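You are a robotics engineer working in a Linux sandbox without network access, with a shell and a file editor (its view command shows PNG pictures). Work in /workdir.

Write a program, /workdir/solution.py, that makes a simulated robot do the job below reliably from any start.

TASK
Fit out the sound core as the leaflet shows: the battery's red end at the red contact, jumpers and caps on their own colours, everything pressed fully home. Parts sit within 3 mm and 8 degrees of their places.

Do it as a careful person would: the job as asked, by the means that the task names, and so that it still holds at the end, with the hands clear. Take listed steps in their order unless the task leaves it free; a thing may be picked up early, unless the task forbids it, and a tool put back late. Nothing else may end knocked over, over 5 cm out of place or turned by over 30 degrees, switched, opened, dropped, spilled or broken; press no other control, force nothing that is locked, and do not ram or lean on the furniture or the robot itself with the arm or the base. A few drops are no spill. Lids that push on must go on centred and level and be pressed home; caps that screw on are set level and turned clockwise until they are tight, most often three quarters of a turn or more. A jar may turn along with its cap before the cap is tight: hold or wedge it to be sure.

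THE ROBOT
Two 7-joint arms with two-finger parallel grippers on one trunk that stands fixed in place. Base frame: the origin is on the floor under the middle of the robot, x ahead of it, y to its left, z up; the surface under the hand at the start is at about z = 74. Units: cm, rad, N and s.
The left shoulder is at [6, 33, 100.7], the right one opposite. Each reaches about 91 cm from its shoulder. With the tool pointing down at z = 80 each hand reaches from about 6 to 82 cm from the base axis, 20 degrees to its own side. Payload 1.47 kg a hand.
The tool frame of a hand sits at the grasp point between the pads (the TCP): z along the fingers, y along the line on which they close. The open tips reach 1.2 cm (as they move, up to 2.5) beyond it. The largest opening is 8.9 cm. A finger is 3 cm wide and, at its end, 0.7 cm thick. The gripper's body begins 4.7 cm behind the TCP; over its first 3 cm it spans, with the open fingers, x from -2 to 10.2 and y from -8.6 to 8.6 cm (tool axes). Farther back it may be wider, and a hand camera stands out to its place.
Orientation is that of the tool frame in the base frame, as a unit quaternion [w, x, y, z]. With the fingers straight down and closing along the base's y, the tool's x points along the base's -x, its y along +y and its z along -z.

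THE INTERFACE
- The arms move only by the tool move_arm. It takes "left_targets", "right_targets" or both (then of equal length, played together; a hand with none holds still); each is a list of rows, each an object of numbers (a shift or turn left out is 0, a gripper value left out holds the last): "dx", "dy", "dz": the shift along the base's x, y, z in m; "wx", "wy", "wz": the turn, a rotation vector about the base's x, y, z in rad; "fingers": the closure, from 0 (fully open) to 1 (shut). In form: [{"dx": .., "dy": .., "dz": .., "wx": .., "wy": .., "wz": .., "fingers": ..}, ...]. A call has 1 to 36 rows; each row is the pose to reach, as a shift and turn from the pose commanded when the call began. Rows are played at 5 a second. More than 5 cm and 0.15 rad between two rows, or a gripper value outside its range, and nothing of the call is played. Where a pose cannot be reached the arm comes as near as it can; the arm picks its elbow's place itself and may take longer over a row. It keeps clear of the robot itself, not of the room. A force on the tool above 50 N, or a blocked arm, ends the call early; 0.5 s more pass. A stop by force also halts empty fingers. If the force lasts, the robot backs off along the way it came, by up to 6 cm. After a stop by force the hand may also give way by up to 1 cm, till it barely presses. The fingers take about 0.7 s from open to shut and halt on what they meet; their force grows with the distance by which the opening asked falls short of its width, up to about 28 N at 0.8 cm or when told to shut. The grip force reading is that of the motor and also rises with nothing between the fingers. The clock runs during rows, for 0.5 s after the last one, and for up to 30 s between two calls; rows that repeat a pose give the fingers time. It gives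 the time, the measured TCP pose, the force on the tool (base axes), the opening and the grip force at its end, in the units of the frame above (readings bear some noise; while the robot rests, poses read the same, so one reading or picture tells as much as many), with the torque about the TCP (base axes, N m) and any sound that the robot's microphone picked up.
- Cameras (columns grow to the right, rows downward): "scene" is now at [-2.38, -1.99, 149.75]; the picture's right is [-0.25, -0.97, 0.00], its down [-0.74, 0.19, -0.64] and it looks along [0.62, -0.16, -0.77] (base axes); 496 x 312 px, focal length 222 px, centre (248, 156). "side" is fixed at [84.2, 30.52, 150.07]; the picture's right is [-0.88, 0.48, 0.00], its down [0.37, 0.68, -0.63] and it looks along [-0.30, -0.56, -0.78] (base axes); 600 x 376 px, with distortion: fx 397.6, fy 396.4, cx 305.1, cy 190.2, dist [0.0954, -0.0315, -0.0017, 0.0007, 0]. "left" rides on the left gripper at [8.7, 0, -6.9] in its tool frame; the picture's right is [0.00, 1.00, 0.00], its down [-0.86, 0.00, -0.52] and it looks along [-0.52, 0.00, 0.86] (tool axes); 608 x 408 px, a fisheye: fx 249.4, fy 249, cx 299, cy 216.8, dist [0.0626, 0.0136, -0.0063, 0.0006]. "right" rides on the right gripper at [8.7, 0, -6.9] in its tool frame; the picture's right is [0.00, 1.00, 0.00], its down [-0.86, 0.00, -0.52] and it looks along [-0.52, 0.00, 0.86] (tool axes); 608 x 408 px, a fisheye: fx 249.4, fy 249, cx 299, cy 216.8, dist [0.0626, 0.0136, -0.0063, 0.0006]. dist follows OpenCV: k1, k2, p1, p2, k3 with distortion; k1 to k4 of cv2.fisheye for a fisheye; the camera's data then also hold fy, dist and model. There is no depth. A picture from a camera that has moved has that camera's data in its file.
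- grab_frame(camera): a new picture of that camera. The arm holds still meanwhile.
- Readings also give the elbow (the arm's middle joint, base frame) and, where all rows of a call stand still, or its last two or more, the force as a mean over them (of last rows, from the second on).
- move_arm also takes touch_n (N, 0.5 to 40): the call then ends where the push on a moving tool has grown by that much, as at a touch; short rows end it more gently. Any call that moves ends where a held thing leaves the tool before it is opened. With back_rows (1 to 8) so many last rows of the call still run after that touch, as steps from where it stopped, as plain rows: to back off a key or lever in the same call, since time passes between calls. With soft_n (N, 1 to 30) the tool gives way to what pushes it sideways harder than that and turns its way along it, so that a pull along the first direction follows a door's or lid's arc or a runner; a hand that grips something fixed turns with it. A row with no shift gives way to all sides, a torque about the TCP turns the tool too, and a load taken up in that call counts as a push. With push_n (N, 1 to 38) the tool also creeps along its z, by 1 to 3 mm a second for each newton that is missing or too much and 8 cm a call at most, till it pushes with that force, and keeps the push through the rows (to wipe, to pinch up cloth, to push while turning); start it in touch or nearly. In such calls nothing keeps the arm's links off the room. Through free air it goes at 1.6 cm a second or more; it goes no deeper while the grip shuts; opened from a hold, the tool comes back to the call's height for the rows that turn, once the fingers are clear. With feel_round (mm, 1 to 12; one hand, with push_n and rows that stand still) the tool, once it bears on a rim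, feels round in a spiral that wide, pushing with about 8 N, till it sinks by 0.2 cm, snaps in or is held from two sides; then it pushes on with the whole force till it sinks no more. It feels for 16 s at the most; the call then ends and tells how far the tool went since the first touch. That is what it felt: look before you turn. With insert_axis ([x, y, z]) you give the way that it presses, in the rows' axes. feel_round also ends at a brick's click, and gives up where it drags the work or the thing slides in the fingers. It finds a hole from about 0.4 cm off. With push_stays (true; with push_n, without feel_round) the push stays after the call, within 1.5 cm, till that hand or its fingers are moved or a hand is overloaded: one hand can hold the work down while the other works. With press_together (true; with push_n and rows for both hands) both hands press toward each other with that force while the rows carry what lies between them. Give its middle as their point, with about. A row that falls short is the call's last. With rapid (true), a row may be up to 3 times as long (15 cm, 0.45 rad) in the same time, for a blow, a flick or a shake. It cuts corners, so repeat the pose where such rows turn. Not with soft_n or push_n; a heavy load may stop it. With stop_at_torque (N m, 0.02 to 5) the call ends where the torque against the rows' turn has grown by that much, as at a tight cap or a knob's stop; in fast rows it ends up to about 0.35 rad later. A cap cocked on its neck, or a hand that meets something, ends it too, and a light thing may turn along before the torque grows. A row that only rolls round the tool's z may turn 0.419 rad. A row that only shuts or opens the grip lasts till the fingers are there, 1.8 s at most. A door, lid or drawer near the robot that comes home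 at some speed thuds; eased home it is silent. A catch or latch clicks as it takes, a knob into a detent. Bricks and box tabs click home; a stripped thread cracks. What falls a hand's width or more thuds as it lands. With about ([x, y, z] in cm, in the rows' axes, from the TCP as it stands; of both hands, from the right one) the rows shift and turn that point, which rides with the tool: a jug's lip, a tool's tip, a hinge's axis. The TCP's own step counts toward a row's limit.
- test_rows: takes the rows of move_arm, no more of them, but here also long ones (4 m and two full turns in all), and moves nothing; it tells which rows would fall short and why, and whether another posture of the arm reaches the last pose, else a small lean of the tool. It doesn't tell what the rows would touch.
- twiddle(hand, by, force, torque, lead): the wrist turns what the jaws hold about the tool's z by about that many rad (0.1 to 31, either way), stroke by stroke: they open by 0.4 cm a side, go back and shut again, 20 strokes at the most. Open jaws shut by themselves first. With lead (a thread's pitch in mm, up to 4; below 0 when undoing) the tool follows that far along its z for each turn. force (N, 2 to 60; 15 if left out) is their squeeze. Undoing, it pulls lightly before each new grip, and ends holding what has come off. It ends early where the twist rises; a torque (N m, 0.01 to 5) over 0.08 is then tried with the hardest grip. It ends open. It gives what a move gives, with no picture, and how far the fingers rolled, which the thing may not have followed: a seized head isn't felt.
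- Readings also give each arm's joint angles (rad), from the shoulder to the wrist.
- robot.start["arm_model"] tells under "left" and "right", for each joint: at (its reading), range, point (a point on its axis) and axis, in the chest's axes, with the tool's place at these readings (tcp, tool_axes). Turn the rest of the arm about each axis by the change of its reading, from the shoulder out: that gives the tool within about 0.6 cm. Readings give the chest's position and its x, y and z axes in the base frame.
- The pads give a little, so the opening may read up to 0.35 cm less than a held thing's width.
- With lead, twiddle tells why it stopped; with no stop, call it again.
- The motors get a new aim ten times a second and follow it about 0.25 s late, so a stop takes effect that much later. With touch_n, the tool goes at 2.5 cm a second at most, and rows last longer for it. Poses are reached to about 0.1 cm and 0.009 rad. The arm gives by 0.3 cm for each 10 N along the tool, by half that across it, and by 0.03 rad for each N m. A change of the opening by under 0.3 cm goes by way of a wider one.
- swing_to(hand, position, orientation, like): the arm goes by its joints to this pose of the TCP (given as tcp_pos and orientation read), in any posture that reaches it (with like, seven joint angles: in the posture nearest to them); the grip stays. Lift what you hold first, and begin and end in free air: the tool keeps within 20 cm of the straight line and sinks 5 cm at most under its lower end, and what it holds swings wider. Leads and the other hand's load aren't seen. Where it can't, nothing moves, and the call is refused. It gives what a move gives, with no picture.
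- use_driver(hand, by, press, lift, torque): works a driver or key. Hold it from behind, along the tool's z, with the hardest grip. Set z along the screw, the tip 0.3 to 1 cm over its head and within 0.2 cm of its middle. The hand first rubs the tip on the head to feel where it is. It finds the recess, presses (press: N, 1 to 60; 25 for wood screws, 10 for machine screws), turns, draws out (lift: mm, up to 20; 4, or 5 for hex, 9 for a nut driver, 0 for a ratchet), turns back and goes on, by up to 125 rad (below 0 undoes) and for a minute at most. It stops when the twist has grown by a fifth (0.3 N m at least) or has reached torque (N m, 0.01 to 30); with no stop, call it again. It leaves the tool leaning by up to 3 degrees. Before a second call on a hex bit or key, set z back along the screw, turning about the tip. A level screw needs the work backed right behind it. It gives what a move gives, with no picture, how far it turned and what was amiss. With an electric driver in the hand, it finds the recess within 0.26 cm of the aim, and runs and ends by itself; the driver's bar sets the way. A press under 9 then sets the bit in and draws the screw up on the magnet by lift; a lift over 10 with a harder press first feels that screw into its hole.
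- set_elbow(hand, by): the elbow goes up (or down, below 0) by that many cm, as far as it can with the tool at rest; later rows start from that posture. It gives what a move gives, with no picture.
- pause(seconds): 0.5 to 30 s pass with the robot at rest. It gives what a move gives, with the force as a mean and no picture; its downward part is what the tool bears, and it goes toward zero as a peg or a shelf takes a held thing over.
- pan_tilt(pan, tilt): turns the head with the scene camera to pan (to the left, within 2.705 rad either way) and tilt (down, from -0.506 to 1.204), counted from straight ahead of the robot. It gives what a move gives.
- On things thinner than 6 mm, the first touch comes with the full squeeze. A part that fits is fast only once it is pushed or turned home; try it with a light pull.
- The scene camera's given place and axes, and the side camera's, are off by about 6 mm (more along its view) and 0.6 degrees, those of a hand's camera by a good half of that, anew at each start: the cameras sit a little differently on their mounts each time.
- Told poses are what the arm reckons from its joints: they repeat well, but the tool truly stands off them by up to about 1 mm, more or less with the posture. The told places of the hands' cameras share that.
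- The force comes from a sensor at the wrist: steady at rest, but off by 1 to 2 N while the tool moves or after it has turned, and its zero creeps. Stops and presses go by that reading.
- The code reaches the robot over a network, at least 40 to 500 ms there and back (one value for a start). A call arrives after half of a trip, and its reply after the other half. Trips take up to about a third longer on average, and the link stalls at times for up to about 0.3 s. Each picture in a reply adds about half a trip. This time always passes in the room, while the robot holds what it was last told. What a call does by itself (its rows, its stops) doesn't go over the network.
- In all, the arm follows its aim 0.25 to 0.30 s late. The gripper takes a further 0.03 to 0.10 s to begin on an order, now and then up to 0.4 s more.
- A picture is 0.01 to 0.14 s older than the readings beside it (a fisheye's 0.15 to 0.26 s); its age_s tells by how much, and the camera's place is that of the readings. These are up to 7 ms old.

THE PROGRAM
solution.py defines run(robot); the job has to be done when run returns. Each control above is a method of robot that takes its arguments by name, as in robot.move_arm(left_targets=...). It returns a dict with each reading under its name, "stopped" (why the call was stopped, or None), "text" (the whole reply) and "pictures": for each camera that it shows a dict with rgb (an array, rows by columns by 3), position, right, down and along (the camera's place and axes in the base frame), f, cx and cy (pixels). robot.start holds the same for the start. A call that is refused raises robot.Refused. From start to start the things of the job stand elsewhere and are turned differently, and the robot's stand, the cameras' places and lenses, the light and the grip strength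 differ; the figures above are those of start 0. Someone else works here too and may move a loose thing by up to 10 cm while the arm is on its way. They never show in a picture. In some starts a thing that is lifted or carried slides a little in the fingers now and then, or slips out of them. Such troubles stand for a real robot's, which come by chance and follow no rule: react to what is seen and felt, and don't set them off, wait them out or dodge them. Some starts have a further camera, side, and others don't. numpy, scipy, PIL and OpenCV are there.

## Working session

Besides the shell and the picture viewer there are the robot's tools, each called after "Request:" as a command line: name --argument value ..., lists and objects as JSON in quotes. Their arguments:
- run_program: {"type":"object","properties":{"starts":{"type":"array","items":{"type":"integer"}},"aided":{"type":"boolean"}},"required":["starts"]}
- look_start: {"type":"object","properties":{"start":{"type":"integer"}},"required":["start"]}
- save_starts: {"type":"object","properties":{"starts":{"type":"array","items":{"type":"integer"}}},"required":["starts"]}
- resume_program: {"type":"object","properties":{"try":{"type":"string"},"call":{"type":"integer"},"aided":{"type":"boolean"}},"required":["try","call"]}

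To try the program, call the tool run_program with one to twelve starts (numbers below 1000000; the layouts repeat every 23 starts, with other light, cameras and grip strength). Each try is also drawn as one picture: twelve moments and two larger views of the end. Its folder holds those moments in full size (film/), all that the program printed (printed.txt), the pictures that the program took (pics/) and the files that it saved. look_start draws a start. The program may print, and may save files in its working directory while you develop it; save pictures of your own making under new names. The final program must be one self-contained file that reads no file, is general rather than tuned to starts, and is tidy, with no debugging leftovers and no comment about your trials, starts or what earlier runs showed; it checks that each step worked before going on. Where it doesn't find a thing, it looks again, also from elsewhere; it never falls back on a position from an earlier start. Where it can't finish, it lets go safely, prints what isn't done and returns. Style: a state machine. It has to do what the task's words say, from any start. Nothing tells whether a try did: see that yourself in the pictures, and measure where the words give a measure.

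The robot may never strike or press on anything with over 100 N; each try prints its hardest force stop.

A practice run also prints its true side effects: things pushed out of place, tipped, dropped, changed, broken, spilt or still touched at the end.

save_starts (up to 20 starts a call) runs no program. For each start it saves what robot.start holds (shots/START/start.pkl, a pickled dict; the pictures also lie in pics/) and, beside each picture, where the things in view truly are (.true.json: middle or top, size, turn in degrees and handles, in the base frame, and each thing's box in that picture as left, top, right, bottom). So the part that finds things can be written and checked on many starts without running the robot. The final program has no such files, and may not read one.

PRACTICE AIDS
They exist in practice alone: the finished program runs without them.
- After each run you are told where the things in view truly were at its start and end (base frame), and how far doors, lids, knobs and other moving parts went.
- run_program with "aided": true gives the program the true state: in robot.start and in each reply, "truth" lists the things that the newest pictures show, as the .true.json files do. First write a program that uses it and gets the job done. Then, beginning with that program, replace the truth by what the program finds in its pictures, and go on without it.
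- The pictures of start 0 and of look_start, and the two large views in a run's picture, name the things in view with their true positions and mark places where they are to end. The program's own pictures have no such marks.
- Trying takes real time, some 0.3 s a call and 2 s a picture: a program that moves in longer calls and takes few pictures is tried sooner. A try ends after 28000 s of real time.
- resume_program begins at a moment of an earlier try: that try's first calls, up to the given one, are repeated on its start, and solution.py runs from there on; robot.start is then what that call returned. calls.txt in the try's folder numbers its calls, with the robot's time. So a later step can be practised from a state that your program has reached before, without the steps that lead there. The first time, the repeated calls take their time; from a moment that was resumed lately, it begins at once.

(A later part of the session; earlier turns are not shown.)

```bash
cd /workdir; cat > tab.py <<'E'
import json,glob,sys,collections
D=collections.defaultdict(list)
for s in range(23):
    seen={}
    for f in sorted(glob.glob(f'shots/{s}/pics/*.true.json')):
        for t in json.load(open(f))['things']:
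            seen[(t['name'],tuple(t['centre']))]=t
    for (n,c),t in seen.items(): D[n].append((s,t))
for n in D:
    print('##',n)
    for s,t in D[n]: print(s,t['centre'],t['size'],t['yaw'],t['tilt'],t['foot_top_z'],{k:v for k,v in t.items() if k not in('name','centre','size','yaw','tilt','foot_top_z','box')} or '')
E
sleep 5; python3 tab.py
```

```text
## speaker
0 [75.2, -5.6, 75.3] [1.2, 2.6, 2.6] 176.0 0 [74.0, 76.6] 
1 [62.0, 26.3, 75.3] [1.2, 2.6, 2.6] -175.0 90 [74.0, 76.6] 
2 [57.0, 23.3, 76.4] [1.2, 2.6, 2.6] 4.0 0 [75.1, 77.7] 
3 [50.2, 43.3, 76.4] [1.2, 2.6, 2.6] 34.0 0 [75.1, 77.7] 
4 [52.4, 5.7, 76.4] [1.2, 2.6, 2.6] -72.0 0 [75.1, 77.7] 
5 [69.6, 12.4, 76.4] [1.2, 2.6, 2.6] 158.0 0 [75.1, 77.7] 
6 [52.3, 2.0, 76.4] [1.2, 2.6, 2.6] 76.0 0 [75.1, 77.7] 
7 [65.9, 27.6, 75.3] [1.2, 2.6, 2.6] 104.0 0 [74.0, 76.6] 
8 [65.6, 24.1, 75.3] [1.2, 2.6, 2.6] 100.0 0 [74.0, 76.6] 
9 [44.4, 24.6, 75.3] [1.2, 2.6, 2.6] 51.0 0 [74.0, 76.6] 
10 [65.3, 32.0, 76.4] [1.2, 2.6, 2.6] -136.0 0 [75.1, 77.7] 
11 [71.9, -3.8, 76.4] [1.2, 2.6, 2.6] -98.0 0 [75.1, 77.7] 
12 [51.0, 1.0, 76.4] [1.2, 2.6, 2.6] -163.0 0 [75.1, 77.7] 
13 [75.0, -0.6, 74.6] [1.2, 2.6, 2.6] 91.0 90 [74.0, 75.2] 
14 [50.7, 19.9, 76.4] [1.2, 2.6, 2.6] -109.0 0 [75.1, 77.7] 
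15 [55.5, -2.6, 76.4] [1.2, 2.6, 2.6] -29.0 0 [75.1, 77.7] 
16 [45.7, 29.2, 75.3] [1.2, 2.6, 2.6] 85.0 0 [74.0, 76.6] 
17 [49.2, -2.1, 76.4] [1.2, 2.6, 2.6] 124.0 0 [75.1, 77.7] 
18 [75.3, -15.6, 76.4] [1.2, 2.6, 2.6] 108.0 0 [75.1, 77.7] 
19 [63.5, 18.7, 75.3] [1.2, 2.6, 2.6] -128.0 0 [74.0, 76.6] 
20 [65.1, 18.9, 76.4] [1.2, 2.6, 2.6] -153.0 0 [75.1, 77.7] 
21 [58.0, 27.0, 76.4] [1.2, 2.6, 2.6] -5.0 0 [75.1, 77.7] 
22 [70.3, -0.9, 76.4] [1.2, 2.6, 2.6] 94.0 0 [75.1, 77.7] 
## lens block
0 [46.7, -36.6, 75.3] [1.1, 2.6, 2.6] 171.0 0 [74.0, 76.6] 
1 [53.0, -27.1, 76.4] [1.1, 2.6, 2.6] -141.0 0 [75.1, 77.7] 
2 [66.5, -40.4, 75.3] [1.1, 2.6, 2.6] 82.0 0 [74.0, 76.6] 
3 [45.7, -14.8, 75.3] [1.1, 2.6, 2.6] -19.0 0 [74.0, 76.6] 
4 [66.9, -37.7, 75.3] [1.1, 2.6, 2.6] -172.0 0 [74.0, 76.6] 
5 [50.9, -30.6, 75.3] [1.1, 2.6, 2.6] 54.0 0 [74.0, 76.6] 
6 [49.6, -27.5, 76.4] [1.1, 2.6, 2.6] -92.0 0 [75.1, 77.7] 
7 [54.3, -48.5, 75.3] [1.1, 2.6, 2.6] -168.0 0 [74.0, 76.6] 
8 [55.4, -34.1, 76.4] [1.1, 2.6, 2.6] 91.0 0 [75.1, 77.7] 
9 [46.1, -38.1, 75.3] [1.1, 2.6, 2.6] 82.0 90 [74.0, 76.6] 
10 [62.6, -18.4, 76.4] [1.1, 2.6, 2.6] -134.0 0 [75.1, 77.7] 
11 [71.3, -42.5, 76.4] [1.1, 2.6, 2.6] 2.0 0 [75.1, 77.7] 
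12 [55.8, 3.0, 76.4] [1.1, 2.6, 2.6] 58.0 0 [75.1, 77.7] 
13 [48.9, -41.3, 76.4] [1.1, 2.6, 2.6] -27.0 0 [75.1, 77.7] 
14 [54.8, -21.8, 76.4] [1.1, 2.6, 2.6] 53.0 0 [75.1, 77.7] 
15 [61.2, -10.1, 76.4] [1.1, 2.6, 2.6] 149.0 0 [75.1, 77.7] 
16 [75.0, -34.1, 74.5] [1.1, 2.6, 2.6] 114.0 90 [74.0, 75.1] 
17 [56.9, -40.2, 76.4] [1.1, 2.6, 2.6] -178.0 0 [75.1, 77.7] 
18 [76.4, -36.9, 76.4] [1.1, 2.6, 2.6] 38.0 0 [75.1, 77.7] 
19 [75.4, -24.8, 75.3] [1.1, 2.6, 2.6] 95.0 0 [74.0, 76.6] 
20 [52.2, -6.5, 76.4] [1.1, 2.6, 2.6] -122.0 0 [75.1, 77.7] 
21 [54.0, -24.8, 76.4] [1.1, 2.6, 2.6] 52.0 0 [75.1, 77.7] 
22 [69.8, -36.5, 76.4] [1.1, 2.6, 2.6] 102.0 0 [75.1, 77.7] 
## copper light module
0 [46.9, -14.6, 75.2] [2.0, 2.4, 2.4] 40.0 0 [74.0, 76.4] 
1 [67.2, -47.0, 75.2] [2.0, 2.4, 2.4] 149.0 0 [74.0, 76.4] 
2 [65.6, -4.6, 76.3] [2.0, 2.4, 2.4] -141.0 0 [75.1, 77.5] 
3 [46.5, -0.5, 75.0] [2.0, 2.4, 2.4] 170.0 90 [74.0, 76.0] 
4 [50.1, -27.9, 76.3] [2.0, 2.4, 2.4] -104.0 0 [75.1, 77.5] 
5 [49.0, -43.5, 75.2] [2.0, 2.4, 2.4] -100.0 0 [74.0, 76.4] 
6 [71.3, -53.7, 75.2] [2.0, 2.4, 2.4] 98.0 0 [74.0, 76.4] 
7 [60.6, -46.7, 75.2] [2.0, 2.4, 2.4] -175.0 90 [74.0, 76.4] 
8 [72.1, -22.7, 76.3] [2.0, 2.4, 2.4] -170.0 0 [75.1, 77.5] 
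9 [75.3, -9.2, 75.2] [2.0, 2.4, 2.4] 108.0 0 [74.0, 76.4] 
10 [54.1, 8.0, 76.3] [2.0, 2.4, 2.4] 151.0 0 [75.1, 77.5] 
11 [53.9, -18.3, 76.3] [2.0, 2.4, 2.4] 8.0 0 [75.1, 77.5] 
12 [55.2, -20.6, 76.3] [2.0, 2.4, 2.4] 129.0 0 [75.1, 77.5] 
13 [49.7, -51.8, 75.0] [2.0, 2.4, 2.4] -135.0 90 [74.0, 76.0] 
14 [74.9, -18.6, 75.2] [2.0, 2.4, 2.4] -113.0 90 [74.0, 76.4] 
15 [56.0, -19.9, 76.3] [2.0, 2.4, 2.4] -106.0 0 [75.1, 77.5] 
16 [56.4, -38.2, 75.2] [2.0, 2.4, 2.4] -57.0 0 [74.0, 76.4] 
17 [63.9, -51.7, 75.2] [2.0, 2.4, 2.4] -93.0 0 [74.0, 76.4] 
18 [49.1, -36.6, 75.2] [2.0, 2.4, 2.4] 149.0 0 [74.0, 76.4] 
19 [56.0, -59.4, 75.2] [2.0, 2.4, 2.4] 171.0 0 [74.0, 76.4] 
20 [44.8, -8.4, 75.2] [2.0, 2.4, 2.4] 76.0 0 [74.0, 76.4] 
21 [75.9, -40.4, 75.2] [2.0, 2.4, 2.4] 99.0 0 [74.0, 76.4] 
22 [53.2, -35.7, 76.3] [2.0, 2.4, 2.4] 12.0 0 [75.1, 77.5] 
## purple crystal
0 [67.4, -32.9, 76.4] [1.4, 1.4, 2.6] 143.0 0 [75.1, 77.7] 
1 [74.4, -30.6, 75.3] [1.4, 1.4, 2.6] -129.0 0 [74.0, 76.6] 
2 [50.3, -6.3, 76.4] [1.4, 1.4, 2.6] 176.0 0 [75.1, 77.7] 
3 [57.4, -28.8, 75.3] [1.4, 1.4, 2.6] 4.0 0 [74.0, 76.6] 
4 [62.8, -26.5, 76.4] [1.4, 1.4, 2.6] -15.0 0 [75.1, 77.7] 
5 [53.9, -20.5, 76.4] [1.4, 1.4, 2.6] 52.0 0 [75.1, 77.7] 
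6 [56.2, -14.2, 76.4] [1.4, 1.4, 2.6] 6.0 0 [75.1, 77.7] 
7 [65.0, -27.2, 76.4] [1.4, 1.4, 2.6] 43.0 0 [75.1, 77.7] 
8 [61.7, -32.5, 76.4] [1.4, 1.4, 2.6] 2.0 0 [75.1, 77.7] 
9 [54.9, 4.8, 76.4] [1.4, 1.4, 2.6] 155.0 0 [75.1, 77.7] 
10 [50.9, -39.1, 75.3] [1.4, 1.4, 2.6] 151.0 0 [74.0, 76.6] 
11 [43.6, -25.4, 75.3] [1.4, 1.4, 2.6] 7.0 0 [74.0, 76.6] 
12 [49.0, -7.2, 76.4] [1.4, 1.4, 2.6] -72.0 0 [75.1, 77.7] 
13 [72.1, -8.8, 76.4] [1.4, 1.4, 2.6] 171.0 0 [75.1, 77.7] 
14 [71.1, -43.9, 76.4] [1.4, 1.4, 2.6] 0.0 0 [75.1, 77.7] 
15 [62.1, -26.7, 76.4] [1.4, 1.4, 2.6] -123.0 0 [75.1, 77.7] 
16 [63.2, -32.3, 76.4] [1.4, 1.4, 2.6] -67.0 0 [75.1, 77.7] 
17 [70.0, -47.7, 76.4] [1.4, 1.4, 2.6] -177.0 0 [75.1, 77.7] 
18 [60.5, -52.6, 75.3] [1.4, 1.4, 2.6] 62.0 0 [74.0, 76.6] 
19 [44.6, -13.7, 75.3] [1.4, 1.4, 2.6] 41.0 0 [74.0, 76.6] 
20 [49.2, 3.0, 76.4] [1.4, 1.4, 2.6] -165.0 0 [75.1, 77.7] 
21 [49.8, -13.3, 75.3] [1.4, 1.4, 2.6] -79.0 0 [74.0, 76.6] 
22 [49.2, -23.2, 76.4] [1.4, 1.4, 2.6] 86.0 0 [75.1, 77.7] 
## crystal cage
0 [46.1, -51.0, 75.9] [2.8, 2.8, 3.9] -4.0 0 [74.0, 77.9] 
1 [66.7, -34.1, 77.0] [2.8, 2.8, 3.9] -134.0 0 [75.1, 79.0] 
2 [56.9, -30.5, 77.0] [2.8, 2.8, 3.9] 148.0 0 [75.1, 79.0] 
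3 [54.0, -22.0, 77.0] [2.8, 2.8, 3.9] -38.0 0 [75.1, 79.0] 
4 [45.2, -20.8, 75.4] [2.8, 2.8, 3.9] -88.0 90 [73.7, 77.1] 
5 [67.0, -37.6, 77.0] [2.8, 2.8, 3.9] 7.0 0 [75.1, 79.0] 
6 [75.9, -41.4, 75.4] [2.8, 2.8, 3.9] 90.0 90 [73.7, 77.1] 
7 [73.5, -45.8, 75.9] [2.8, 2.8, 3.9] -157.0 0 [74.0, 77.9] 
8 [72.6, -45.6, 77.0] [2.8, 2.8, 3.9] -93.0 0 [75.1, 79.0] 
9 [49.5, -6.4, 77.0] [2.8, 2.8, 3.9] 167.0 0 [75.1, 79.0] 
10 [59.1, -23.0, 77.0] [2.8, 2.8, 3.9] 80.0 0 [75.1, 79.0] 
11 [75.8, -13.9, 75.4] [2.8, 2.8, 3.9] 90.0 90 [73.7, 77.0] 
12 [59.8, -20.1, 77.0] [2.8, 2.8, 3.9] -17.0 0 [75.1, 79.0] 
13 [72.0, -52.5, 75.9] [2.8, 2.8, 3.9] 90.0 0 [74.0, 77.9] 
14 [75.6, -35.7, 75.9] [2.8, 2.8, 3.9] 28.0 0 [74.0, 77.9] 
15 [80.7, -14.6, 75.4] [2.8, 2.8, 3.9] -89.0 90 [73.7, 77.1] 
16 [46.3, -36.2, 75.4] [2.8, 2.8, 3.9] -53.0 90 [73.4, 77.3] 
17 [76.2, -20.0, 75.4] [2.8, 2.8, 3.9] -90.0 90 [73.7, 77.1] 
18 [49.4, -24.4, 75.9] [2.8, 2.8, 3.9] 11.0 0 [74.0, 77.9] 
19 [64.6, -57.1, 75.9] [2.8, 2.8, 3.9] 20.0 0 [74.0, 77.9] 
20 [55.9, -37.1, 75.4] [2.8, 2.8, 3.9] 180.0 90 [73.9, 76.9] 
21 [72.7, -5.7, 77.0] [2.8, 2.8, 3.9] -69.0 0 [75.1, 79.0] 
22 [53.6, -22.3, 77.0] [2.8, 2.8, 3.9] -53.0 0 [75.1, 79.0] 
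## green battery
0 [61.4, 13.0, 76.0] [6.5, 1.8, 1.8] 36.0 0 [75.1, 76.9] 
1 [61.1, 14.5, 76.0] [6.5, 1.8, 1.8] -151.0 0 [75.1, 76.9] 
2 [50.1, 14.9, 76.0] [6.5, 1.8, 1.8] 82.0 0 [75.1, 76.9] 
3 [44.9, 37.5, 74.9] [6.5, 1.8, 1.8] -166.0 0 [74.0, 75.8] 
4 [48.5, 9.6, 75.9] [6.5, 1.8, 1.8] -174.0 20 [73.9, 77.9] 
5 [64.3, 4.7, 76.0] [6.5, 1.8, 1.8] 125.0 0 [75.1, 76.9] 
6 [53.6, 14.5, 76.0] [6.5, 1.8, 1.8] 178.0 0 [75.1, 76.9] 
7 [46.8, 8.8, 74.9] [6.5, 1.8, 1.8] 75.0 0 [74.0, 75.8] 
8 [45.5, 10.4, 74.9] [6.5, 1.8, 1.8] -147.0 0 [74.0, 75.8] 
9 [64.0, 24.3, 76.0] [6.5, 1.8, 1.8] -12.0 0 [75.1, 76.9] 
10 [54.3, 19.6, 76.0] [6.5, 1.8, 1.8] 71.0 0 [75.1, 76.9] 
11 [60.7, 18.3, 76.0] [6.5, 1.8, 1.8] 154.0 0 [75.1, 76.9] 
12 [47.2, 18.6, 74.9] [6.5, 1.8, 1.8] -89.0 0 [74.0, 75.8] 
13 [45.1, 8.0, 74.9] [6.5, 1.8, 1.8] 155.0 0 [74.0, 75.8] 
14 [69.8, 27.6, 74.9] [6.5, 1.8, 1.8] -54.0 45 [73.6, 76.1] 
15 [50.4, 28.6, 74.9] [6.5, 1.8, 1.8] -142.0 20 [73.8, 76.0] 
16 [47.6, 18.8, 74.9] [6.5, 1.8, 1.8] 89.0 0 [74.0, 75.8] 
17 [62.8, 14.5, 76.0] [6.5, 1.8, 1.8] 110.0 0 [75.1, 76.9] 
18 [44.9, 9.0, 74.9] [6.5, 1.8, 1.8] -74.0 170 [73.9, 75.9] 
19 [69.7, -5.2, 76.0] [6.5, 1.8, 1.8] -45.0 0 [75.1, 76.9] 
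20 [51.8, 15.4, 76.0] [6.5, 1.8, 1.8] -16.0 0 [75.1, 76.9] 
21 [50.0, 21.0, 74.9] [6.5, 1.8, 1.8] -98.0 144 [73.7, 76.1] 
22 [50.3, 11.7, 76.0] [6.5, 1.8, 1.8] 160.0 0 [75.1, 76.9] 
## battery clip
0 [47.2, -3.1, 75.1] [1.0, 2.7, 2.3] 143.0 0 [74.0, 76.3] 
0 [47.4, 10.2, 74.5] [1.0, 2.7, 2.3] -112.0 90 [74.0, 75.0] 
1 [70.3, -1.4, 76.2] [1.0, 2.7, 2.3] 167.0 0 [75.1, 77.4] 
1 [74.3, 26.0, 75.4] [1.0, 2.7, 2.3] 142.0 90 [74.0, 76.7] 
2 [45.2, 5.0, 75.1] [1.0, 2.7, 2.3] 49.0 0 [74.0, 76.3] 
2 [67.5, 23.7, 76.2] [1.0, 2.7, 2.3] -14.0 0 [75.1, 77.4] 
3 [75.3, 32.6, 75.1] [1.0, 2.7, 2.3] -10.0 0 [74.0, 76.3] 
3 [47.1, 2.1, 75.4] [1.0, 2.7, 2.3] 117.0 90 [74.0, 76.7] 
4 [72.5, 37.9, 75.1] [1.0, 2.7, 2.3] 95.0 0 [74.0, 76.3] 
4 [54.6, 33.2, 76.2] [1.0, 2.7, 2.3] 112.0 0 [75.1, 77.4] 
5 [73.4, 23.3, 75.1] [1.0, 2.7, 2.3] 82.0 0 [74.0, 76.3] 
5 [50.4, -8.0, 75.1] [1.0, 2.7, 2.3] -26.0 0 [74.0, 76.3] 
6 [52.6, -10.6, 76.2] [1.0, 2.7, 2.3] -107.0 0 [75.1, 77.4] 
6 [64.4, 15.5, 76.2] [1.0, 2.7, 2.3] -54.0 0 [75.1, 77.4] 
7 [68.8, 16.0, 76.2] [1.0, 2.7, 2.3] 70.0 0 [75.1, 77.4] 
7 [63.8, 8.5, 76.2] [1.0, 2.7, 2.3] -141.0 0 [75.1, 77.4] 
8 [50.3, -1.6, 76.2] [1.0, 2.7, 2.3] -19.0 0 [75.1, 77.4] 
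8 [60.3, 11.1, 76.2] [1.0, 2.7, 2.3] 136.0 0 [75.1, 77.4] 
9 [76.1, 27.5, 75.1] [1.0, 2.7, 2.3] 42.0 0 [74.0, 76.3] 
9 [51.2, 11.5, 76.2] [1.0, 2.7, 2.3] 100.0 0 [75.1, 77.4] 
10 [69.7, 6.1, 76.2] [1.0, 2.7, 2.3] -41.0 0 [75.1, 77.4] 
10 [47.6, 26.2, 75.4] [1.0, 2.7, 2.3] -47.0 90 [74.0, 76.7] 
11 [50.7, -11.6, 76.2] [1.0, 2.7, 2.3] -28.0 0 [75.1, 77.4] 
11 [49.2, 25.8, 75.4] [1.0, 2.7, 2.3] 48.0 90 [74.0, 76.7] 
12 [55.4, 9.5, 76.2] [1.0, 2.7, 2.3] -125.0 0 [75.1, 77.4] 
12 [51.9, 20.1, 76.2] [1.0, 2.7, 2.3] -59.0 0 [75.1, 77.4] 
13 [61.8, 22.5, 75.1] [1.0, 2.7, 2.3] 92.0 0 [74.0, 76.3] 
13 [45.6, -19.3, 75.1] [1.0, 2.7, 2.3] 132.0 0 [74.0, 76.3] 
14 [75.0, 19.1, 75.3] [1.0, 2.7, 2.3] -54.0 90 [74.0, 76.7] 
14 [77.5, 16.4, 75.1] [1.0, 2.7, 2.3] 33.0 0 [74.0, 76.3] 
15 [50.1, -1.0, 75.1] [1.0, 2.7, 2.3] -143.0 0 [74.0, 76.3] 
15 [65.6, 13.1, 76.2] [1.0, 2.7, 2.3] -86.0 0 [75.1, 77.4] 
16 [44.5, 12.7, 75.1] [1.0, 2.7, 2.3] -136.0 0 [74.0, 76.3] 
16 [53.5, -2.0, 76.2] [1.0, 2.7, 2.3] 171.0 0 [75.1, 77.4] 
17 [47.2, 4.3, 74.5] [1.0, 2.7, 2.3] -164.0 90 [74.0, 75.0] 
17 [69.8, 4.8, 76.2] [1.0, 2.7, 2.3] 110.0 0 [75.1, 77.4] 
18 [55.2, 17.7, 76.2] [1.0, 2.7, 2.3] -64.0 0 [75.1, 77.4] 
18 [79.4, 10.4, 75.3] [1.0, 2.7, 2.3] 77.0 90 [74.0, 76.7] 
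19 [45.2, 3.3, 75.1] [1.0, 2.7, 2.3] 117.0 0 [74.0, 76.3] 
19 [53.3, 11.9, 76.2] [1.0, 2.7, 2.3] -32.0 0 [75.1, 77.4] 
20 [50.7, 21.8, 76.2] [1.0, 2.7, 2.3] 61.0 0 [75.1, 77.4] 
20 [66.3, 13.5, 76.2] [1.0, 2.7, 2.3] -179.0 0 [75.1, 77.4] 
21 [73.2, 8.0, 76.2] [1.0, 2.7, 2.3] -57.0 0 [75.1, 77.4] 
21 [55.9, 9.7, 76.2] [1.0, 2.7, 2.3] -28.0 0 [75.1, 77.4] 
22 [67.9, 2.4, 76.2] [1.0, 2.7, 2.3] -114.0 0 [75.1, 77.4] 
22 [46.9, 4.0, 75.1] [1.0, 2.7, 2.3] -103.0 0 [74.0, 76.3] 
## sound card
0 [51.1, -22.2, 76.0] [4.8, 2.4, 1.9] 131.0 0 [75.1, 77.0] 
1 [48.2, -15.5, 75.9] [4.8, 2.4, 1.9] -20.0 23 [74.0, 77.8] 
2 [52.6, -23.3, 76.0] [4.8, 2.4, 1.9] -178.0 0 [75.1, 77.0] 
3 [74.1, 38.9, 75.7] [4.8, 2.4, 1.9] 19.0 17 [74.0, 77.4] 
4 [75.0, 17.1, 75.4] [4.8, 2.4, 1.9] 110.0 28 [74.0, 76.8] 
5 [77.3, -16.2, 76.0] [4.8, 2.4, 1.9] 12.0 0 [75.1, 77.0] 
6 [46.5, 4.5, 74.9] [4.8, 2.4, 1.9] 84.0 0 [74.0, 75.9] 
7 [61.0, -36.2, 76.0] [4.8, 2.4, 1.9] 0.0 0 [75.1, 77.0] 
8 [66.8, -12.3, 76.0] [4.8, 2.4, 1.9] -104.0 0 [75.1, 77.0] 
9 [59.1, 31.1, 75.2] [4.8, 2.4, 1.9] -5.0 90 [74.0, 76.4] 
10 [71.2, 23.9, 76.0] [4.8, 2.4, 1.9] -161.0 0 [75.1, 77.0] 
11 [75.9, 15.0, 74.9] [4.8, 2.4, 1.9] -149.0 0 [74.0, 75.9] 
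12 [56.7, 34.9, 75.7] [4.8, 2.4, 1.9] -59.0 18 [74.0, 77.4] 
13 [73.4, -28.4, 75.9] [4.8, 2.4, 1.9] -13.0 23 [74.0, 77.8] 
14 [47.2, 5.9, 75.5] [4.8, 2.4, 1.9] 103.0 36 [74.0, 76.9] 
15 [75.9, 31.2, 75.5] [4.8, 2.4, 1.9] 99.0 14 [74.0, 77.0] 
16 [47.5, -14.3, 75.4] [4.8, 2.4, 1.9] -89.0 32 [74.0, 76.9] 
17 [43.6, -26.9, 74.9] [4.8, 2.4, 1.9] -137.0 0 [74.0, 75.9] 
18 [56.6, -2.6, 76.0] [4.8, 2.4, 1.9] -3.0 0 [75.1, 77.0] 
19 [74.3, 12.9, 75.7] [4.8, 2.4, 1.9] 41.0 17 [74.0, 77.3] 
20 [53.9, 0.7, 76.0] [4.8, 2.4, 1.9] -134.0 0 [75.1, 77.0] 
21 [48.8, 2.4, 74.9] [4.8, 2.4, 1.9] 117.0 0 [74.0, 75.9] 
22 [46.1, -10.5, 74.9] [4.8, 2.4, 1.9] -135.0 0 [74.0, 75.9] 
## red jumper
0 [66.6, 3.9, 76.1] [1.2, 1.6, 2.0] -84.0 0 [75.1, 77.0] 
1 [76.0, 9.5, 74.6] [1.2, 1.6, 2.0] -21.0 90 [74.0, 75.2] 
2 [69.4, 5.1, 76.1] [1.2, 1.6, 2.0] 117.0 0 [75.1, 77.0] 
3 [60.5, 36.3, 76.1] [1.2, 1.6, 2.0] -14.0 0 [75.1, 77.0] 
4 [72.7, 10.6, 76.1] [1.2, 1.6, 2.0] -20.0 0 [75.1, 77.0] 
5 [69.8, 22.0, 74.6] [1.2, 1.6, 2.0] -91.0 90 [74.0, 75.2] 
6 [67.2, 5.1, 76.1] [1.2, 1.6, 2.0] 135.0 0 [75.1, 77.0] 
7 [70.4, 4.7, 76.1] [1.2, 1.6, 2.0] 77.0 0 [75.1, 77.0] 
8 [68.7, 8.3, 76.1] [1.2, 1.6, 2.0] 169.0 0 [75.1, 77.0] 
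9 [67.5, 9.0, 76.1] [1.2, 1.6, 2.0] -109.0 0 [75.1, 77.0] 
10 [73.9, 32.4, 75.0] [1.2, 1.6, 2.0] -96.0 0 [74.0, 75.9] 
11 [72.5, 21.6, 76.1] [1.2, 1.6, 2.0] 17.0 0 [75.1, 77.0] 
12 [66.5, 18.4, 76.1] [1.2, 1.6, 2.0] -132.0 0 [75.1, 77.0] 
13 [68.8, 4.5, 76.1] [1.2, 1.6, 2.0] -126.0 0 [75.1, 77.0] 
14 [75.7, 8.8, 75.0] [1.2, 1.6, 2.0] 114.0 0 [74.0, 75.9] 
15 [70.7, 21.8, 76.1] [1.2, 1.6, 2.0] -128.0 0 [75.1, 77.0] 
16 [71.2, 23.9, 76.1] [1.2, 1.6, 2.0] -47.0 0 [75.1, 77.0] 
17 [67.4, 11.5, 76.1] [1.2, 1.6, 2.0] -90.0 0 [75.1, 77.0] 
18 [76.2, 4.5, 76.1] [1.2, 1.6, 2.0] -72.0 0 [75.1, 77.0] 
19 [76.0, 5.8, 74.8] [1.2, 1.6, 2.0] -117.0 90 [74.0, 75.6] 
20 [75.3, 21.0, 75.0] [1.2, 1.6, 2.0] 118.0 0 [74.0, 75.9] 
21 [79.3, 18.9, 75.0] [1.2, 1.6, 2.0] 111.0 0 [74.0, 75.9] 
22 [57.0, -0.3, 76.1] [1.2, 1.6, 2.0] -63.0 0 [75.1, 77.0] 
## white jumper
0 [65.8, 1.1, 76.1] [1.2, 1.6, 2.0] -95.0 0 [75.1, 77.0] 
1 [68.1, 8.5, 76.1] [1.2, 1.6, 2.0] 104.0 0 [75.1, 77.0] 
2 [74.7, 0.8, 75.0] [1.2, 1.6, 2.0] -176.0 0 [74.0, 75.9] 
3 [60.5, 32.4, 76.1] [1.2, 1.6, 2.0] 155.0 0 [75.1, 77.0] 
4 [74.8, 8.0, 74.6] [1.2, 1.6, 2.0] 55.0 90 [74.0, 75.2] 
5 [70.5, 0.0, 76.1] [1.2, 1.6, 2.0] -167.0 0 [75.1, 77.0] 
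6 [74.2, -1.3, 75.0] [1.2, 1.6, 2.0] -13.0 0 [74.0, 75.9] 
7 [72.4, -6.6, 76.1] [1.2, 1.6, 2.0] -148.0 0 [75.1, 77.0] 
8 [68.3, -5.4, 76.1] [1.2, 1.6, 2.0] -74.0 0 [75.1, 77.0] 
9 [66.6, -1.5, 76.1] [1.2, 1.6, 2.0] 84.0 0 [75.1, 77.0] 
10 [64.6, 15.5, 76.1] [1.2, 1.6, 2.0] 17.0 0 [75.1, 77.0] 
11 [75.1, 6.0, 74.6] [1.2, 1.6, 2.0] 116.0 90 [74.0, 75.2] 
12 [72.4, 11.4, 76.1] [1.2, 1.6, 2.0] 47.0 0 [75.1, 77.0] 
13 [67.6, -7.5, 76.1] [1.2, 1.6, 2.0] 47.0 0 [75.1, 77.0] 
14 [76.2, 2.9, 74.8] [1.2, 1.6, 2.0] -85.0 90 [74.0, 75.6] 
15 [70.4, 14.2, 76.1] [1.2, 1.6, 2.0] -95.0 0 [75.1, 77.0] 
16 [67.8, 9.3, 76.1] [1.2, 1.6, 2.0] -10.0 0 [75.1, 77.0] 
17 [68.7, -5.7, 76.1] [1.2, 1.6, 2.0] -13.0 0 [75.1, 77.0] 
18 [80.6, -0.3, 75.0] [1.2, 1.6, 2.0] -21.0 0 [74.0, 75.9] 
19 [74.9, -8.9, 75.0] [1.2, 1.6, 2.0] -75.0 0 [74.0, 75.9] 
20 [69.3, 10.8, 76.1] [1.2, 1.6, 2.0] -119.0 0 [75.1, 77.0] 
21 [77.1, 0.8, 76.1] [1.2, 1.6, 2.0] -13.0 0 [75.1, 77.0] 
22 [62.5, -2.0, 76.1] [1.2, 1.6, 2.0] 42.0 0 [75.1, 77.0] 
## cutoff pin
0 [69.7, -42.4, 76.1] [1.4, 1.4, 2.1] -91.0 0 [75.1, 77.2] 
1 [54.7, -2.1, 76.1] [1.4, 1.4, 2.1] 96.0 0 [75.1, 77.2] 
2 [61.8, 20.8, 76.1] [1.4, 1.4, 2.1] -70.0 0 [75.1, 77.2] 
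3 [65.8, -20.7, 76.1] [1.4, 1.4, 2.1] 25.0 0 [75.1, 77.2] 
4 [53.7, -15.6, 76.1] [1.4, 1.4, 2.1] 171.0 0 [75.1, 77.2] 
5 [77.1, 2.9, 76.1] [1.4, 1.4, 2.1] 153.0 0 [75.1, 77.2] 
6 [53.9, -38.4, 76.1] [1.4, 1.4, 2.1] -60.0 0 [75.1, 77.2] 
7 [75.1, -30.3, 75.0] [1.4, 1.4, 2.1] 148.0 0 [74.0, 76.1] 
8 [71.8, 7.4, 76.1] [1.4, 1.4, 2.1] 122.0 0 [75.1, 77.2] 
9 [65.6, 13.4, 76.1] [1.4, 1.4, 2.1] -176.0 0 [75.1, 77.2] 
10 [71.9, 1.1, 76.1] [1.4, 1.4, 2.1] -137.0 0 [75.1, 77.2] 
11 [76.2, -40.0, 75.0] [1.4, 1.4, 2.1] -17.0 0 [74.0, 76.1] 
12 [72.2, -14.6, 76.1] [1.4, 1.4, 2.1] -33.0 0 [75.1, 77.2] 
13 [70.3, 11.1, 76.1] [1.4, 1.4, 2.1] 171.0 0 [75.1, 77.2] 
14 [52.7, -32.9, 76.1] [1.4, 1.4, 2.1] -177.0 0 [75.1, 77.2] 
15 [54.7, 2.4, 76.1] [1.4, 1.4, 2.1] 147.0 0 [75.1, 77.2] 
16 [56.9, -30.7, 76.1] [1.4, 1.4, 2.1] -131.0 0 [75.1, 77.2] 
17 [58.5, 7.2, 76.1] [1.4, 1.4, 2.1] 56.0 0 [75.1, 77.2] 
18 [72.7, -36.6, 76.1] [1.4, 1.4, 2.1] -96.0 0 [75.1, 77.2] 
19 [45.6, -12.4, 75.0] [1.4, 1.4, 2.1] -146.0 180 [74.0, 76.1] 
20 [75.1, 6.5, 75.0] [1.4, 1.4, 2.1] -173.0 0 [74.0, 76.1] 
21 [54.3, -32.2, 76.1] [1.4, 1.4, 2.1] 84.0 0 [75.1, 77.2] 
22 [61.9, -52.6, 76.1] [1.4, 1.4, 2.1] 76.0 0 [75.1, 77.2] 
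## switch block
0 [47.4, -43.0, 75.8] [4.0, 2.2, 2.3] 50.0 20 [74.0, 77.6] 
1 [45.8, -44.0, 75.1] [4.0, 2.2, 2.3] 15.0 0 [74.0, 76.3] 
2 [73.7, 11.0, 75.9] [4.0, 2.2, 2.3] -60.0 27 [74.0, 77.9] 
3 [62.8, -25.7, 75.8] [4.0, 2.2, 2.3] -90.0 20 [74.0, 77.5] 
4 [74.7, -1.6, 75.6] [4.0, 2.2, 2.3] -70.0 35 [74.0, 77.1] 
5 [55.8, -4.2, 76.2] [4.0, 2.2, 2.3] -72.0 0 [75.1, 77.4] 
6 [74.9, -45.0, 75.1] [4.0, 2.2, 2.3] -60.0 0 [74.0, 76.3] 
7 [45.3, -2.7, 75.1] [4.0, 2.2, 2.3] 120.0 0 [74.0, 76.3] 
8 [74.1, 2.4, 75.8] [4.0, 2.2, 2.3] -137.0 20 [74.0, 77.7] 
9 [49.1, 2.6, 76.2] [4.0, 2.2, 2.3] -37.0 0 [75.1, 77.4] 
10 [70.6, -38.5, 75.1] [4.0, 2.2, 2.3] 134.0 0 [74.0, 76.3] 
11 [57.3, 9.7, 76.2] [4.0, 2.2, 2.3] -170.0 0 [75.1, 77.4] 
12 [70.6, -19.4, 76.2] [4.0, 2.2, 2.3] -108.0 0 [75.1, 77.4] 
13 [72.5, -17.7, 76.2] [4.0, 2.2, 2.3] 32.0 0 [75.1, 77.4] 
14 [55.3, -0.6, 76.2] [4.0, 2.2, 2.3] -57.0 0 [75.1, 77.4] 
15 [79.2, -6.9, 75.6] [4.0, 2.2, 2.3] 90.0 32 [74.0, 77.1] 
16 [65.9, -10.2, 76.2] [4.0, 2.2, 2.3] 88.0 0 [75.1, 77.4] 
17 [44.0, -7.2, 75.1] [4.0, 2.2, 2.3] -148.0 0 [74.0, 76.3] 
18 [52.1, -44.4, 75.5] [4.0, 2.2, 2.3] 97.0 30 [74.0, 77.1] 
19 [48.2, -24.3, 76.1] [4.0, 2.2, 2.3] 31.0 27 [74.0, 78.1] 
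20 [68.6, -17.4, 76.2] [4.0, 2.2, 2.3] -27.0 0 [75.1, 77.4] 
21 [68.4, -35.8, 76.2] [4.0, 2.2, 2.3] 69.0 0 [75.1, 77.4] 
22 [75.7, -51.6, 75.1] [4.0, 2.2, 2.3] -109.0 0 [74.0, 76.3] 
## orange button cap
0 [42.7, -32.6, 74.6] [1.5, 1.5, 1.2] 133.0 0 [74.0, 75.2] 
1 [46.8, -33.7, 74.6] [1.5, 1.5, 1.2] 24.0 0 [74.0, 75.2] 
2 [66.1, -24.5, 75.7] [1.5, 1.5, 1.2] 58.0 0 [75.1, 76.3] 
3 [56.4, -8.5, 75.7] [1.5, 1.5, 1.2] -164.0 0 [75.1, 76.3] 
4 [55.7, -24.5, 75.7] [1.5, 1.5, 1.2] 61.0 0 [75.1, 76.3] 
5 [55.9, -36.9, 75.7] [1.5, 1.5, 1.2] 59.0 0 [75.1, 76.3] 
6 [49.8, -40.6, 75.7] [1.5, 1.5, 1.2] 40.0 0 [75.1, 76.3] 
7 [56.8, -29.1, 75.7] [1.5, 1.5, 1.2] -80.0 0 [75.1, 76.3] 
8 [51.1, -33.3, 75.7] [1.5, 1.5, 1.2] -9.0 0 [75.1, 76.3] 
9 [55.9, -30.7, 75.7] [1.5, 1.5, 1.2] 87.0 0 [75.1, 76.3] 
10 [53.4, -10.1, 75.7] [1.5, 1.5, 1.2] 41.0 0 [75.1, 76.3] 
11 [58.6, -27.9, 75.7] [1.5, 1.5, 1.2] -81.0 0 [75.1, 76.3] 
12 [34.6, -17.7, 74.6] [1.5, 1.5, 1.2] -150.0 0 [74.0, 75.2] 
13 [41.7, -33.3, 74.6] [1.5, 1.5, 1.2] 119.0 0 [74.0, 75.2] 
14 [49.8, -26.8, 75.7] [1.5, 1.5, 1.2] 33.0 0 [75.1, 76.3] 
15 [51.8, -32.7, 74.6] [1.5, 1.5, 1.2] 126.0 0 [74.0, 75.2] 
16 [55.2, -19.1, 75.7] [1.5, 1.5, 1.2] 28.0 0 [75.1, 76.3] 
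17 [52.3, -33.9, 75.7] [1.5, 1.5, 1.2] 31.0 0 [75.1, 76.3] 
18 [57.2, -28.8, 75.7] [1.5, 1.5, 1.2] -85.0 0 [75.1, 76.3] 
19 [56.3, -36.6, 75.7] [1.5, 1.5, 1.2] -76.0 0 [75.1, 76.3] 
20 [47.8, -29.6, 74.6] [1.5, 1.5, 1.2] -138.0 0 [74.0, 75.2] 
21 [66.6, -30.6, 75.7] [1.5, 1.5, 1.2] -80.0 0 [75.1, 76.3] 
22 [41.5, -47.0, 74.6] [1.5, 1.5, 1.2] 29.0 0 [74.0, 75.2] 
## blue button cap
0 [63.0, -34.2, 75.7] [1.5, 1.5, 1.2] -141.0 0 [75.1, 76.3] 
1 [57.9, -42.4, 75.7] [1.5, 1.5, 1.2] -109.0 0 [75.1, 76.3] 
2 [64.1, -30.0, 75.7] [1.5, 1.5, 1.2] -51.0 0 [75.1, 76.3] 
3 [40.2, -18.1, 74.6] [1.5, 1.5, 1.2] 53.0 0 [74.0, 75.2] 
4 [65.9, -32.6, 75.7] [1.5, 1.5, 1.2] 110.0 0 [75.1, 76.3] 
5 [61.5, -38.7, 75.7] [1.5, 1.5, 1.2] 155.0 0 [75.1, 76.3] 
6 [62.9, -47.1, 75.7] [1.5, 1.5, 1.2] -157.0 0 [75.1, 76.3] 
7 [48.9, -39.2, 75.7] [1.5, 1.5, 1.2] -11.0 0 [75.1, 76.3] 
8 [45.6, -42.1, 74.6] [1.5, 1.5, 1.2] 150.0 180 [74.0, 75.2] 
9 [76.3, -35.7, 74.6] [1.5, 1.5, 1.2] -2.0 0 [74.0, 75.2] 
10 [54.9, -27.1, 75.7] [1.5, 1.5, 1.2] -24.0 0 [75.1, 76.3] 
11 [66.1, -40.5, 75.7] [1.5, 1.5, 1.2] -106.0 0 [75.1, 76.3] 
12 [60.8, -39.7, 74.6] [1.5, 1.5, 1.2] 20.0 0 [74.0, 75.2] 
13 [54.6, -52.1, 74.6] [1.5, 1.5, 1.2] -70.0 0 [74.0, 75.2] 
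14 [65.1, -37.9, 75.7] [1.5, 1.5, 1.2] 67.0 0 [75.1, 76.3] 
15 [64.7, -34.3, 75.7] [1.5, 1.5, 1.2] 23.0 0 [75.1, 76.3] 
16 [47.8, -23.7, 74.6] [1.5, 1.5, 1.2] 150.0 0 [74.0, 75.2] 
17 [43.3, -43.2, 74.6] [1.5, 1.5, 1.2] 135.0 0 [74.0, 75.2] 
18 [69.8, -40.5, 75.7] [1.5, 1.5, 1.2] -134.0 0 [75.1, 76.3] 
19 [38.9, -33.9, 74.6] [1.5, 1.5, 1.2] -107.0 0 [74.0, 75.2] 
20 [62.5, -33.4, 75.7] [1.5, 1.5, 1.2] -173.0 0 [75.1, 76.3] 
21 [51.7, -42.1, 74.6] [1.5, 1.5, 1.2] -175.0 0 [74.0, 75.2] 
22 [51.0, -48.7, 75.7] [1.5, 1.5, 1.2] 100.0 0 [75.1, 76.3] 
## core spine
0 [60.8, -15.2, 76.2] [30.2, 3.6, 2.3] -90.0 0 [75.1, 77.4] 
1 [60.8, -10.2, 76.2] [30.2, 3.6, 2.3] -90.0 0 [75.1, 77.4] 
2 [60.8, -5.2, 76.2] [30.2, 3.6, 2.3] -90.0 0 [75.1, 77.4] 
3 [60.8, 9.8, 76.2] [30.2, 3.6, 2.3] -90.0 0 [75.1, 77.4] 
4 [60.8, -0.2, 76.2] [30.2, 3.6, 2.3] -90.0 0 [75.1, 77.4] 
5 [65.8, -15.2, 76.2] [30.2, 3.6, 2.3] -90.0 0 [75.1, 77.4] 
6 [60.8, -15.2, 76.2] [30.2, 3.6, 2.3] -90.0 0 [75.1, 77.4] 
7 [60.8, -10.2, 76.2] [30.2, 3.6, 2.3] -90.0 0 [75.1, 77.4] 
8 [60.8, -15.2, 76.2] [30.2, 3.6, 2.3] -90.0 0 [75.1, 77.4] 
9 [60.8, -5.2, 76.2] [30.2, 3.6, 2.3] -90.0 0 [75.1, 77.4] 
10 [60.8, -0.2, 76.2] [30.2, 3.6, 2.3] -90.0 0 [75.1, 77.4] 
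11 [60.8, -10.2, 76.2] [30.2, 3.6, 2.3] -90.0 0 [75.1, 77.4] 
12 [60.8, -0.2, 76.2] [30.2, 3.6, 2.3] -90.0 0 [75.1, 77.4] 
13 [60.8, -15.2, 76.2] [30.2, 3.6, 2.3] -90.0 0 [75.1, 77.4] 
15 [65.8, -5.2, 76.2] [30.2, 3.6, 2.3] -90.0 0 [75.1, 77.4] 
16 [60.8, -0.2, 76.2] [30.2, 3.6, 2.3] -90.0 0 [75.1, 77.4] 
17 [60.8, -15.2, 76.2] [30.2, 3.6, 2.3] -90.0 0 [75.1, 77.4] 
19 [60.8, -20.2, 76.2] [30.2, 3.6, 2.3] -90.0 0 [75.1, 77.4] 
20 [60.8, -0.2, 76.2] [30.2, 3.6, 2.3] -90.0 0 [75.1, 77.4] 
21 [65.8, -5.2, 76.2] [30.2, 3.6, 2.3] -90.0 0 [75.1, 77.4] 
22 [60.8, -20.2, 76.2] [30.2, 3.6, 2.3] -90.0 0 [75.1, 77.4] 
## folded green t-shirt
14 [45.9, 85.5, 77.1] [18.9, 22.9, 2.1] -89.0 0 [76.1, 78.2] 
```

```bash
cd /workdir; ls . runs shots; python3 - <<'E'
import pickle,cv2,numpy as np
for st in (0,1):
    s=pickle.load(open(f'shots/{st}/start.pkl','rb'))
    for c,p in s['pictures'].items():
        im=cv2.resize(p['rgb'][:,:,::-1],None,fx=2.5,fy=2.5,interpolation=cv2.INTER_CUBIC)
        cv2.imwrite(f'pics/s{st}_{c}.png',im)
for st in list(range(26))+[46]:
    s=pickle.load(open(f'shots/{st}/start.pkl','rb'))
    print(st,list(s['pictures']),s['left_tcp_pos'],s['right_tcp_pos'],s['chest position'],s['head pan, tilt'],s['pictures']['left']['f'],s['pictures']['left']['cx'],s['pictures']['right']['f'], s['left_joint angles'], s['right_joint angles'])
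E
pip list 2>/dev/null; which gcc g++ cc clang
```

```text
.:
pics
runs
shots
start0
tab.py

runs:
002_start1

shots:
0
1
10
11
12
13
14
15
16
17
18
19
2
20
21
22
23
24
25
3
4
46
5
6
7
8
9
0 ['scene', 'right', 'left', 'side'] [51.97, 9.33, 100.0] [40.68, -34.57, 103.55] [0.01, 0.01, 100.7] [-0.25, 0.874] 249.4 299.0 249.4 [0.08, 0.152, 0.426, 1.777, -0.066, 1.227, -2.618] [-1.066, -0.686, 0.764, 2.25, 0.459, 1.442, 2.649]
1 ['scene', 'right', 'left', 'side'] [45.17, 9.82, 103.97] [46.06, -31.01, 102.45] [-0.01, 0.01, 100.71] [-0.094, 0.873] 249.4 299.0 249.4 [0.483, -0.08, 0.049, 1.922, 0.003, 1.304, -2.613] [1.183, -0.494, -0.937, 2.128, -0.403, 1.34, -2.737]
2 ['scene', 'right', 'left', 'side'] [49.52, 33.15, 99.13] [43.87, -14.98, 100.18] [0.0, 0.01, 100.7] [-0.178, 0.904] 249.4 299.0 249.4 [1.307, -0.384, -1.166, 2.098, -0.375, 1.225, -2.838] [1.456, -0.321, -0.904, 2.135, -0.269, 1.222, -2.47]
3 ['scene', 'right', 'left', 'side'] [41.46, 29.97, 105.38] [44.49, -12.71, 100.73] [0.0, 0.01, 100.67] [0.051, 0.92] 249.4 299.0 249.4 [0.958, -0.569, -0.668, 2.183, -0.344, 1.433, -2.723] [0.777, -0.143, -0.274, 2.075, -0.042, 1.206, -2.623]
4 ['scene', 'right', 'left', 'side'] [43.19, 16.62, 104.95] [42.35, -18.68, 106.1] [-0.01, -0.02, 100.69] [-0.096, 0.906] 249.4 299.0 249.4 [0.695, -0.255, -0.246, 2.061, -0.065, 1.328, -2.67] [1.436, -0.503, -0.838, 2.063, -0.37, 1.438, -2.426]
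5 ['scene', 'right', 'left', 'side'] [42.26, 18.8, 106.53] [42.94, -17.3, 104.73] [-0.0, -0.01, 100.68] [-0.061, 0.881] 249.4 299.0 249.4 [0.675, -0.316, -0.255, 2.068, -0.08, 1.379, -2.695] [1.471, -0.456, -0.876, 2.07, -0.353, 1.388, -2.424]
6 ['scene', 'right', 'left', 'side'] [44.88, 11.5, 103.26] [48.64, -29.92, 100.84] [-0.02, -0.01, 100.67] [-0.141, 0.874] 249.4 299.0 249.4 [0.475, -0.119, 0.03, 1.983, 0.003, 1.276, -2.641] [1.293, -0.387, -1.07, 2.084, -0.354, 1.269, -2.773]
7 ['scene', 'right', 'left', 'side'] [40.99, 21.45, 104.79] [43.88, -14.83, 106.98] [0.02, -0.02, 100.71] [-0.117, 0.888] 249.4 299.0 249.4 [0.654, -0.393, -0.279, 2.178, -0.108, 1.344, -2.721] [1.508, -0.353, -0.892, 1.953, -0.278, 1.421, -2.45]
8 ['scene', 'right', 'left', 'side'] [43.07, 16.87, 99.72] [57.72, -23.45, 99.06] [0.01, -0.01, 100.7] [-0.229, 0.927] 249.4 299.0 249.4 [0.679, -0.244, -0.246, 2.203, -0.065, 1.178, -2.677] [-0.956, 0.695, 1.51, 1.716, -0.703, 1.421, -2.48]
9 ['scene', 'right', 'left', 'side'] [53.38, 32.31, 102.96] [45.8, -6.61, 99.72] [0.01, -0.01, 100.7] [-0.319, 0.78] 249.4 299.0 249.4 [-1.443, 0.517, 1.738, 1.855, -0.515, 1.403, -2.728] [0.49, 0.009, 0.096, 1.944, -0.002, 1.19, -2.555]
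10 ['scene', 'right', 'left', 'side'] [35.53, 16.51, 109.72] [55.57, -23.47, 99.83] [0.0, 0.0, 100.69] [-0.145, 0.904] 249.4 299.0 249.4 [1.026, -0.517, -0.379, 2.11, -0.185, 1.517, -2.44] [-1.056, 0.634, 1.576, 1.791, -0.642, 1.4, -2.491]
11 ['scene', 'right', 'left', 'side'] [48.26, 21.09, 100.1] [42.01, -19.48, 108.69] [-0.02, 0.0, 100.7] [-0.183, 0.82] 249.4 299.0 249.4 [0.607, -0.129, -0.316, 2.077, -0.044, 1.187, -2.833] [1.417, -0.515, -0.803, 2.004, -0.365, 1.513, -2.435]
12 ['scene', 'right', 'left', 'side'] [41.96, 19.54, 102.98] [43.48, -15.74, 104.1] [-0.0, 0.01, 100.68] [0.068, 0.958] 249.4 299.0 249.4 [0.672, -0.333, -0.272, 2.183, -0.091, 1.281, -2.7] [1.449, -0.375, -0.867, 2.056, -0.29, 1.344, -2.457]
13 ['scene', 'right', 'left', 'side'] [46.11, 18.16, 100.18] [47.82, -21.68, 98.87] [0.0, 0.01, 100.71] [-0.269, 0.908] 249.4 299.0 249.4 [1.381, -0.284, -0.93, 2.108, -0.243, 1.215, -2.588] [1.316, -0.248, -0.97, 2.119, -0.222, 1.175, -2.697]
14 ['scene', 'right', 'left', 'side'] [44.54, 67.39, 103.74] [43.34, -23.64, 105.42] [0.03, -0.01, 100.7] [-0.03, 0.881] 249.4 299.0 249.4 [-0.483, 0.131, -0.265, 1.686, 0.037, 1.326, 2.388] [1.635, -0.778, -0.977, 2.068, -0.621, 1.576, -2.321]
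15 ['scene', 'right', 'left', 'side'] [45.75, 66.0, 107.31] [49.45, -28.85, 98.87] [0.01, -0.0, 100.71] [-0.037, 0.866] 249.4 299.0 249.4 [-0.637, 0.134, -0.061, 1.576, 0.007, 1.433, 2.442] [1.415, -0.375, -1.18, 2.1, -0.37, 1.215, -2.745]
16 ['scene', 'right', 'left', 'side'] [47.46, 24.5, 101.92] [42.48, -18.38, 107.84] [-0.01, -0.01, 100.69] [-0.087, 0.901] 249.4 299.0 249.4 [1.541, -0.518, -1.11, 2.065, -0.473, 1.351, -2.541] [1.442, -0.48, -0.829, 2.005, -0.351, 1.482, -2.435]
17 ['scene', 'right', 'left', 'side'] [37.44, 11.53, 107.71] [43.02, -31.68, 105.47] [0.02, -0.0, 100.7] [-0.248, 0.878] 249.4 299.0 249.4 [1.059, -0.363, -0.377, 2.059, -0.133, 1.422, -2.417] [-1.117, -0.656, 0.855, 2.129, 0.48, 1.491, 2.721]
18 ['scene', 'right', 'left', 'side'] [38.92, 4.26, 107.42] [27.13, -67.04, 108.17] [-0.0, -0.02, 100.7] [-0.155, 0.88] 249.4 299.0 249.4 [0.571, -0.145, 0.134, 1.888, 0.019, 1.396, -2.442] [-0.621, -0.281, -0.337, 1.984, -0.089, 1.424, 2.21]
19 ['scene', 'right', 'left', 'side'] [38.16, 8.8, 108.08] [41.71, -19.91, 102.62] [0.0, 0.01, 100.71] [-0.321, 0.913] 249.4 299.0 249.4 [0.86, -0.264, -0.185, 1.983, -0.049, 1.417, -2.452] [1.4, -0.545, -0.846, 2.183, -0.408, 1.361, -2.419]
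20 ['scene', 'right', 'left', 'side'] [46.49, 31.05, 102.79] [48.81, -9.53, 99.16] [0.03, 0.01, 100.71] [-0.171, 0.894] 249.4 299.0 249.4 [1.197, -0.48, -0.953, 2.105, -0.396, 1.347, -2.745] [0.244, 0.049, 0.264, 1.913, -0.014, 1.182, -2.63]
21 ['scene', 'right', 'left', 'side'] [42.3, 18.82, 100.92] [43.13, -16.77, 103.72] [-0.0, -0.01, 100.7] [-0.089, 0.862] 249.4 299.0 249.4 [0.672, -0.305, -0.265, 2.22, -0.084, 1.218, -2.695] [1.442, -0.417, -0.864, 2.087, -0.323, 1.346, -2.445]
22 ['scene', 'right', 'left', 'side'] [38.92, 4.72, 109.42] [41.43, -36.73, 103.64] [0.0, 0.0, 100.7] [-0.307, 0.874] 249.4 299.0 249.4 [0.567, -0.15, 0.129, 1.838, 0.021, 1.45, -2.447] [-0.986, -0.574, 0.691, 2.232, 0.36, 1.386, 2.691]
23 ['scene', 'right', 'left', 'side'] [50.07, 11.16, 98.81] [44.84, -41.44, 100.87] [0.01, 0.01, 100.72] [-0.258, 0.883] 249.4 299.0 249.4 [0.084, 0.065, 0.387, 1.909, -0.026, 1.173, -2.662] [-1.157, -0.41, 0.815, 2.185, 0.309, 1.26, 2.66]
24 ['scene', 'right', 'left', 'side'] [48.28, 9.94, 104.91] [55.33, -36.79, 99.37] [0.02, 0.0, 100.7] [-0.098, 0.873] 249.4 299.0 249.4 [0.401, 0.007, 0.099, 1.796, -0.002, 1.337, -2.641] [1.763, -0.648, -1.511, 1.845, -0.661, 1.386, -2.735]
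25 ['scene', 'right', 'left', 'side'] [40.02, 23.19, 106.47] [43.99, -14.4, 105.16] [0.0, -0.0, 100.71] [-0.134, 0.892] 249.4 299.0 249.4 [0.634, -0.447, -0.279, 2.173, -0.122, 1.4, -2.744] [1.454, -0.316, -0.866, 1.995, -0.244, 1.361, -2.475]
46 ['scene', 'right', 'left', 'side'] [38.82, 5.12, 109.49] [48.64, -42.18, 99.67] [-0.01, 0.0, 100.71] [-0.332, 0.916] 249.4 299.0 249.4 [0.632, -0.161, 0.065, 1.85, 0.01, 1.45, -2.449] [-1.052, -0.188, 0.785, 2.096, 0.145, 1.182, 2.813]which: no gcc in (/usr/local/sbin:/usr/local/bin:/usr/sbin:/usr/bin:/sbin:/bin)
which: no g++ in (/usr/local/sbin:/usr/local/bin:/usr/sbin:/usr/bin:/sbin:/bin)
which: no cc in (/usr/local/sbin:/usr/local/bin:/usr/sbin:/usr/bin:/sbin:/bin)
which: no clang in (/usr/local/sbin:/usr/local/bin:/usr/sbin:/usr/bin:/sbin:/bin)
```

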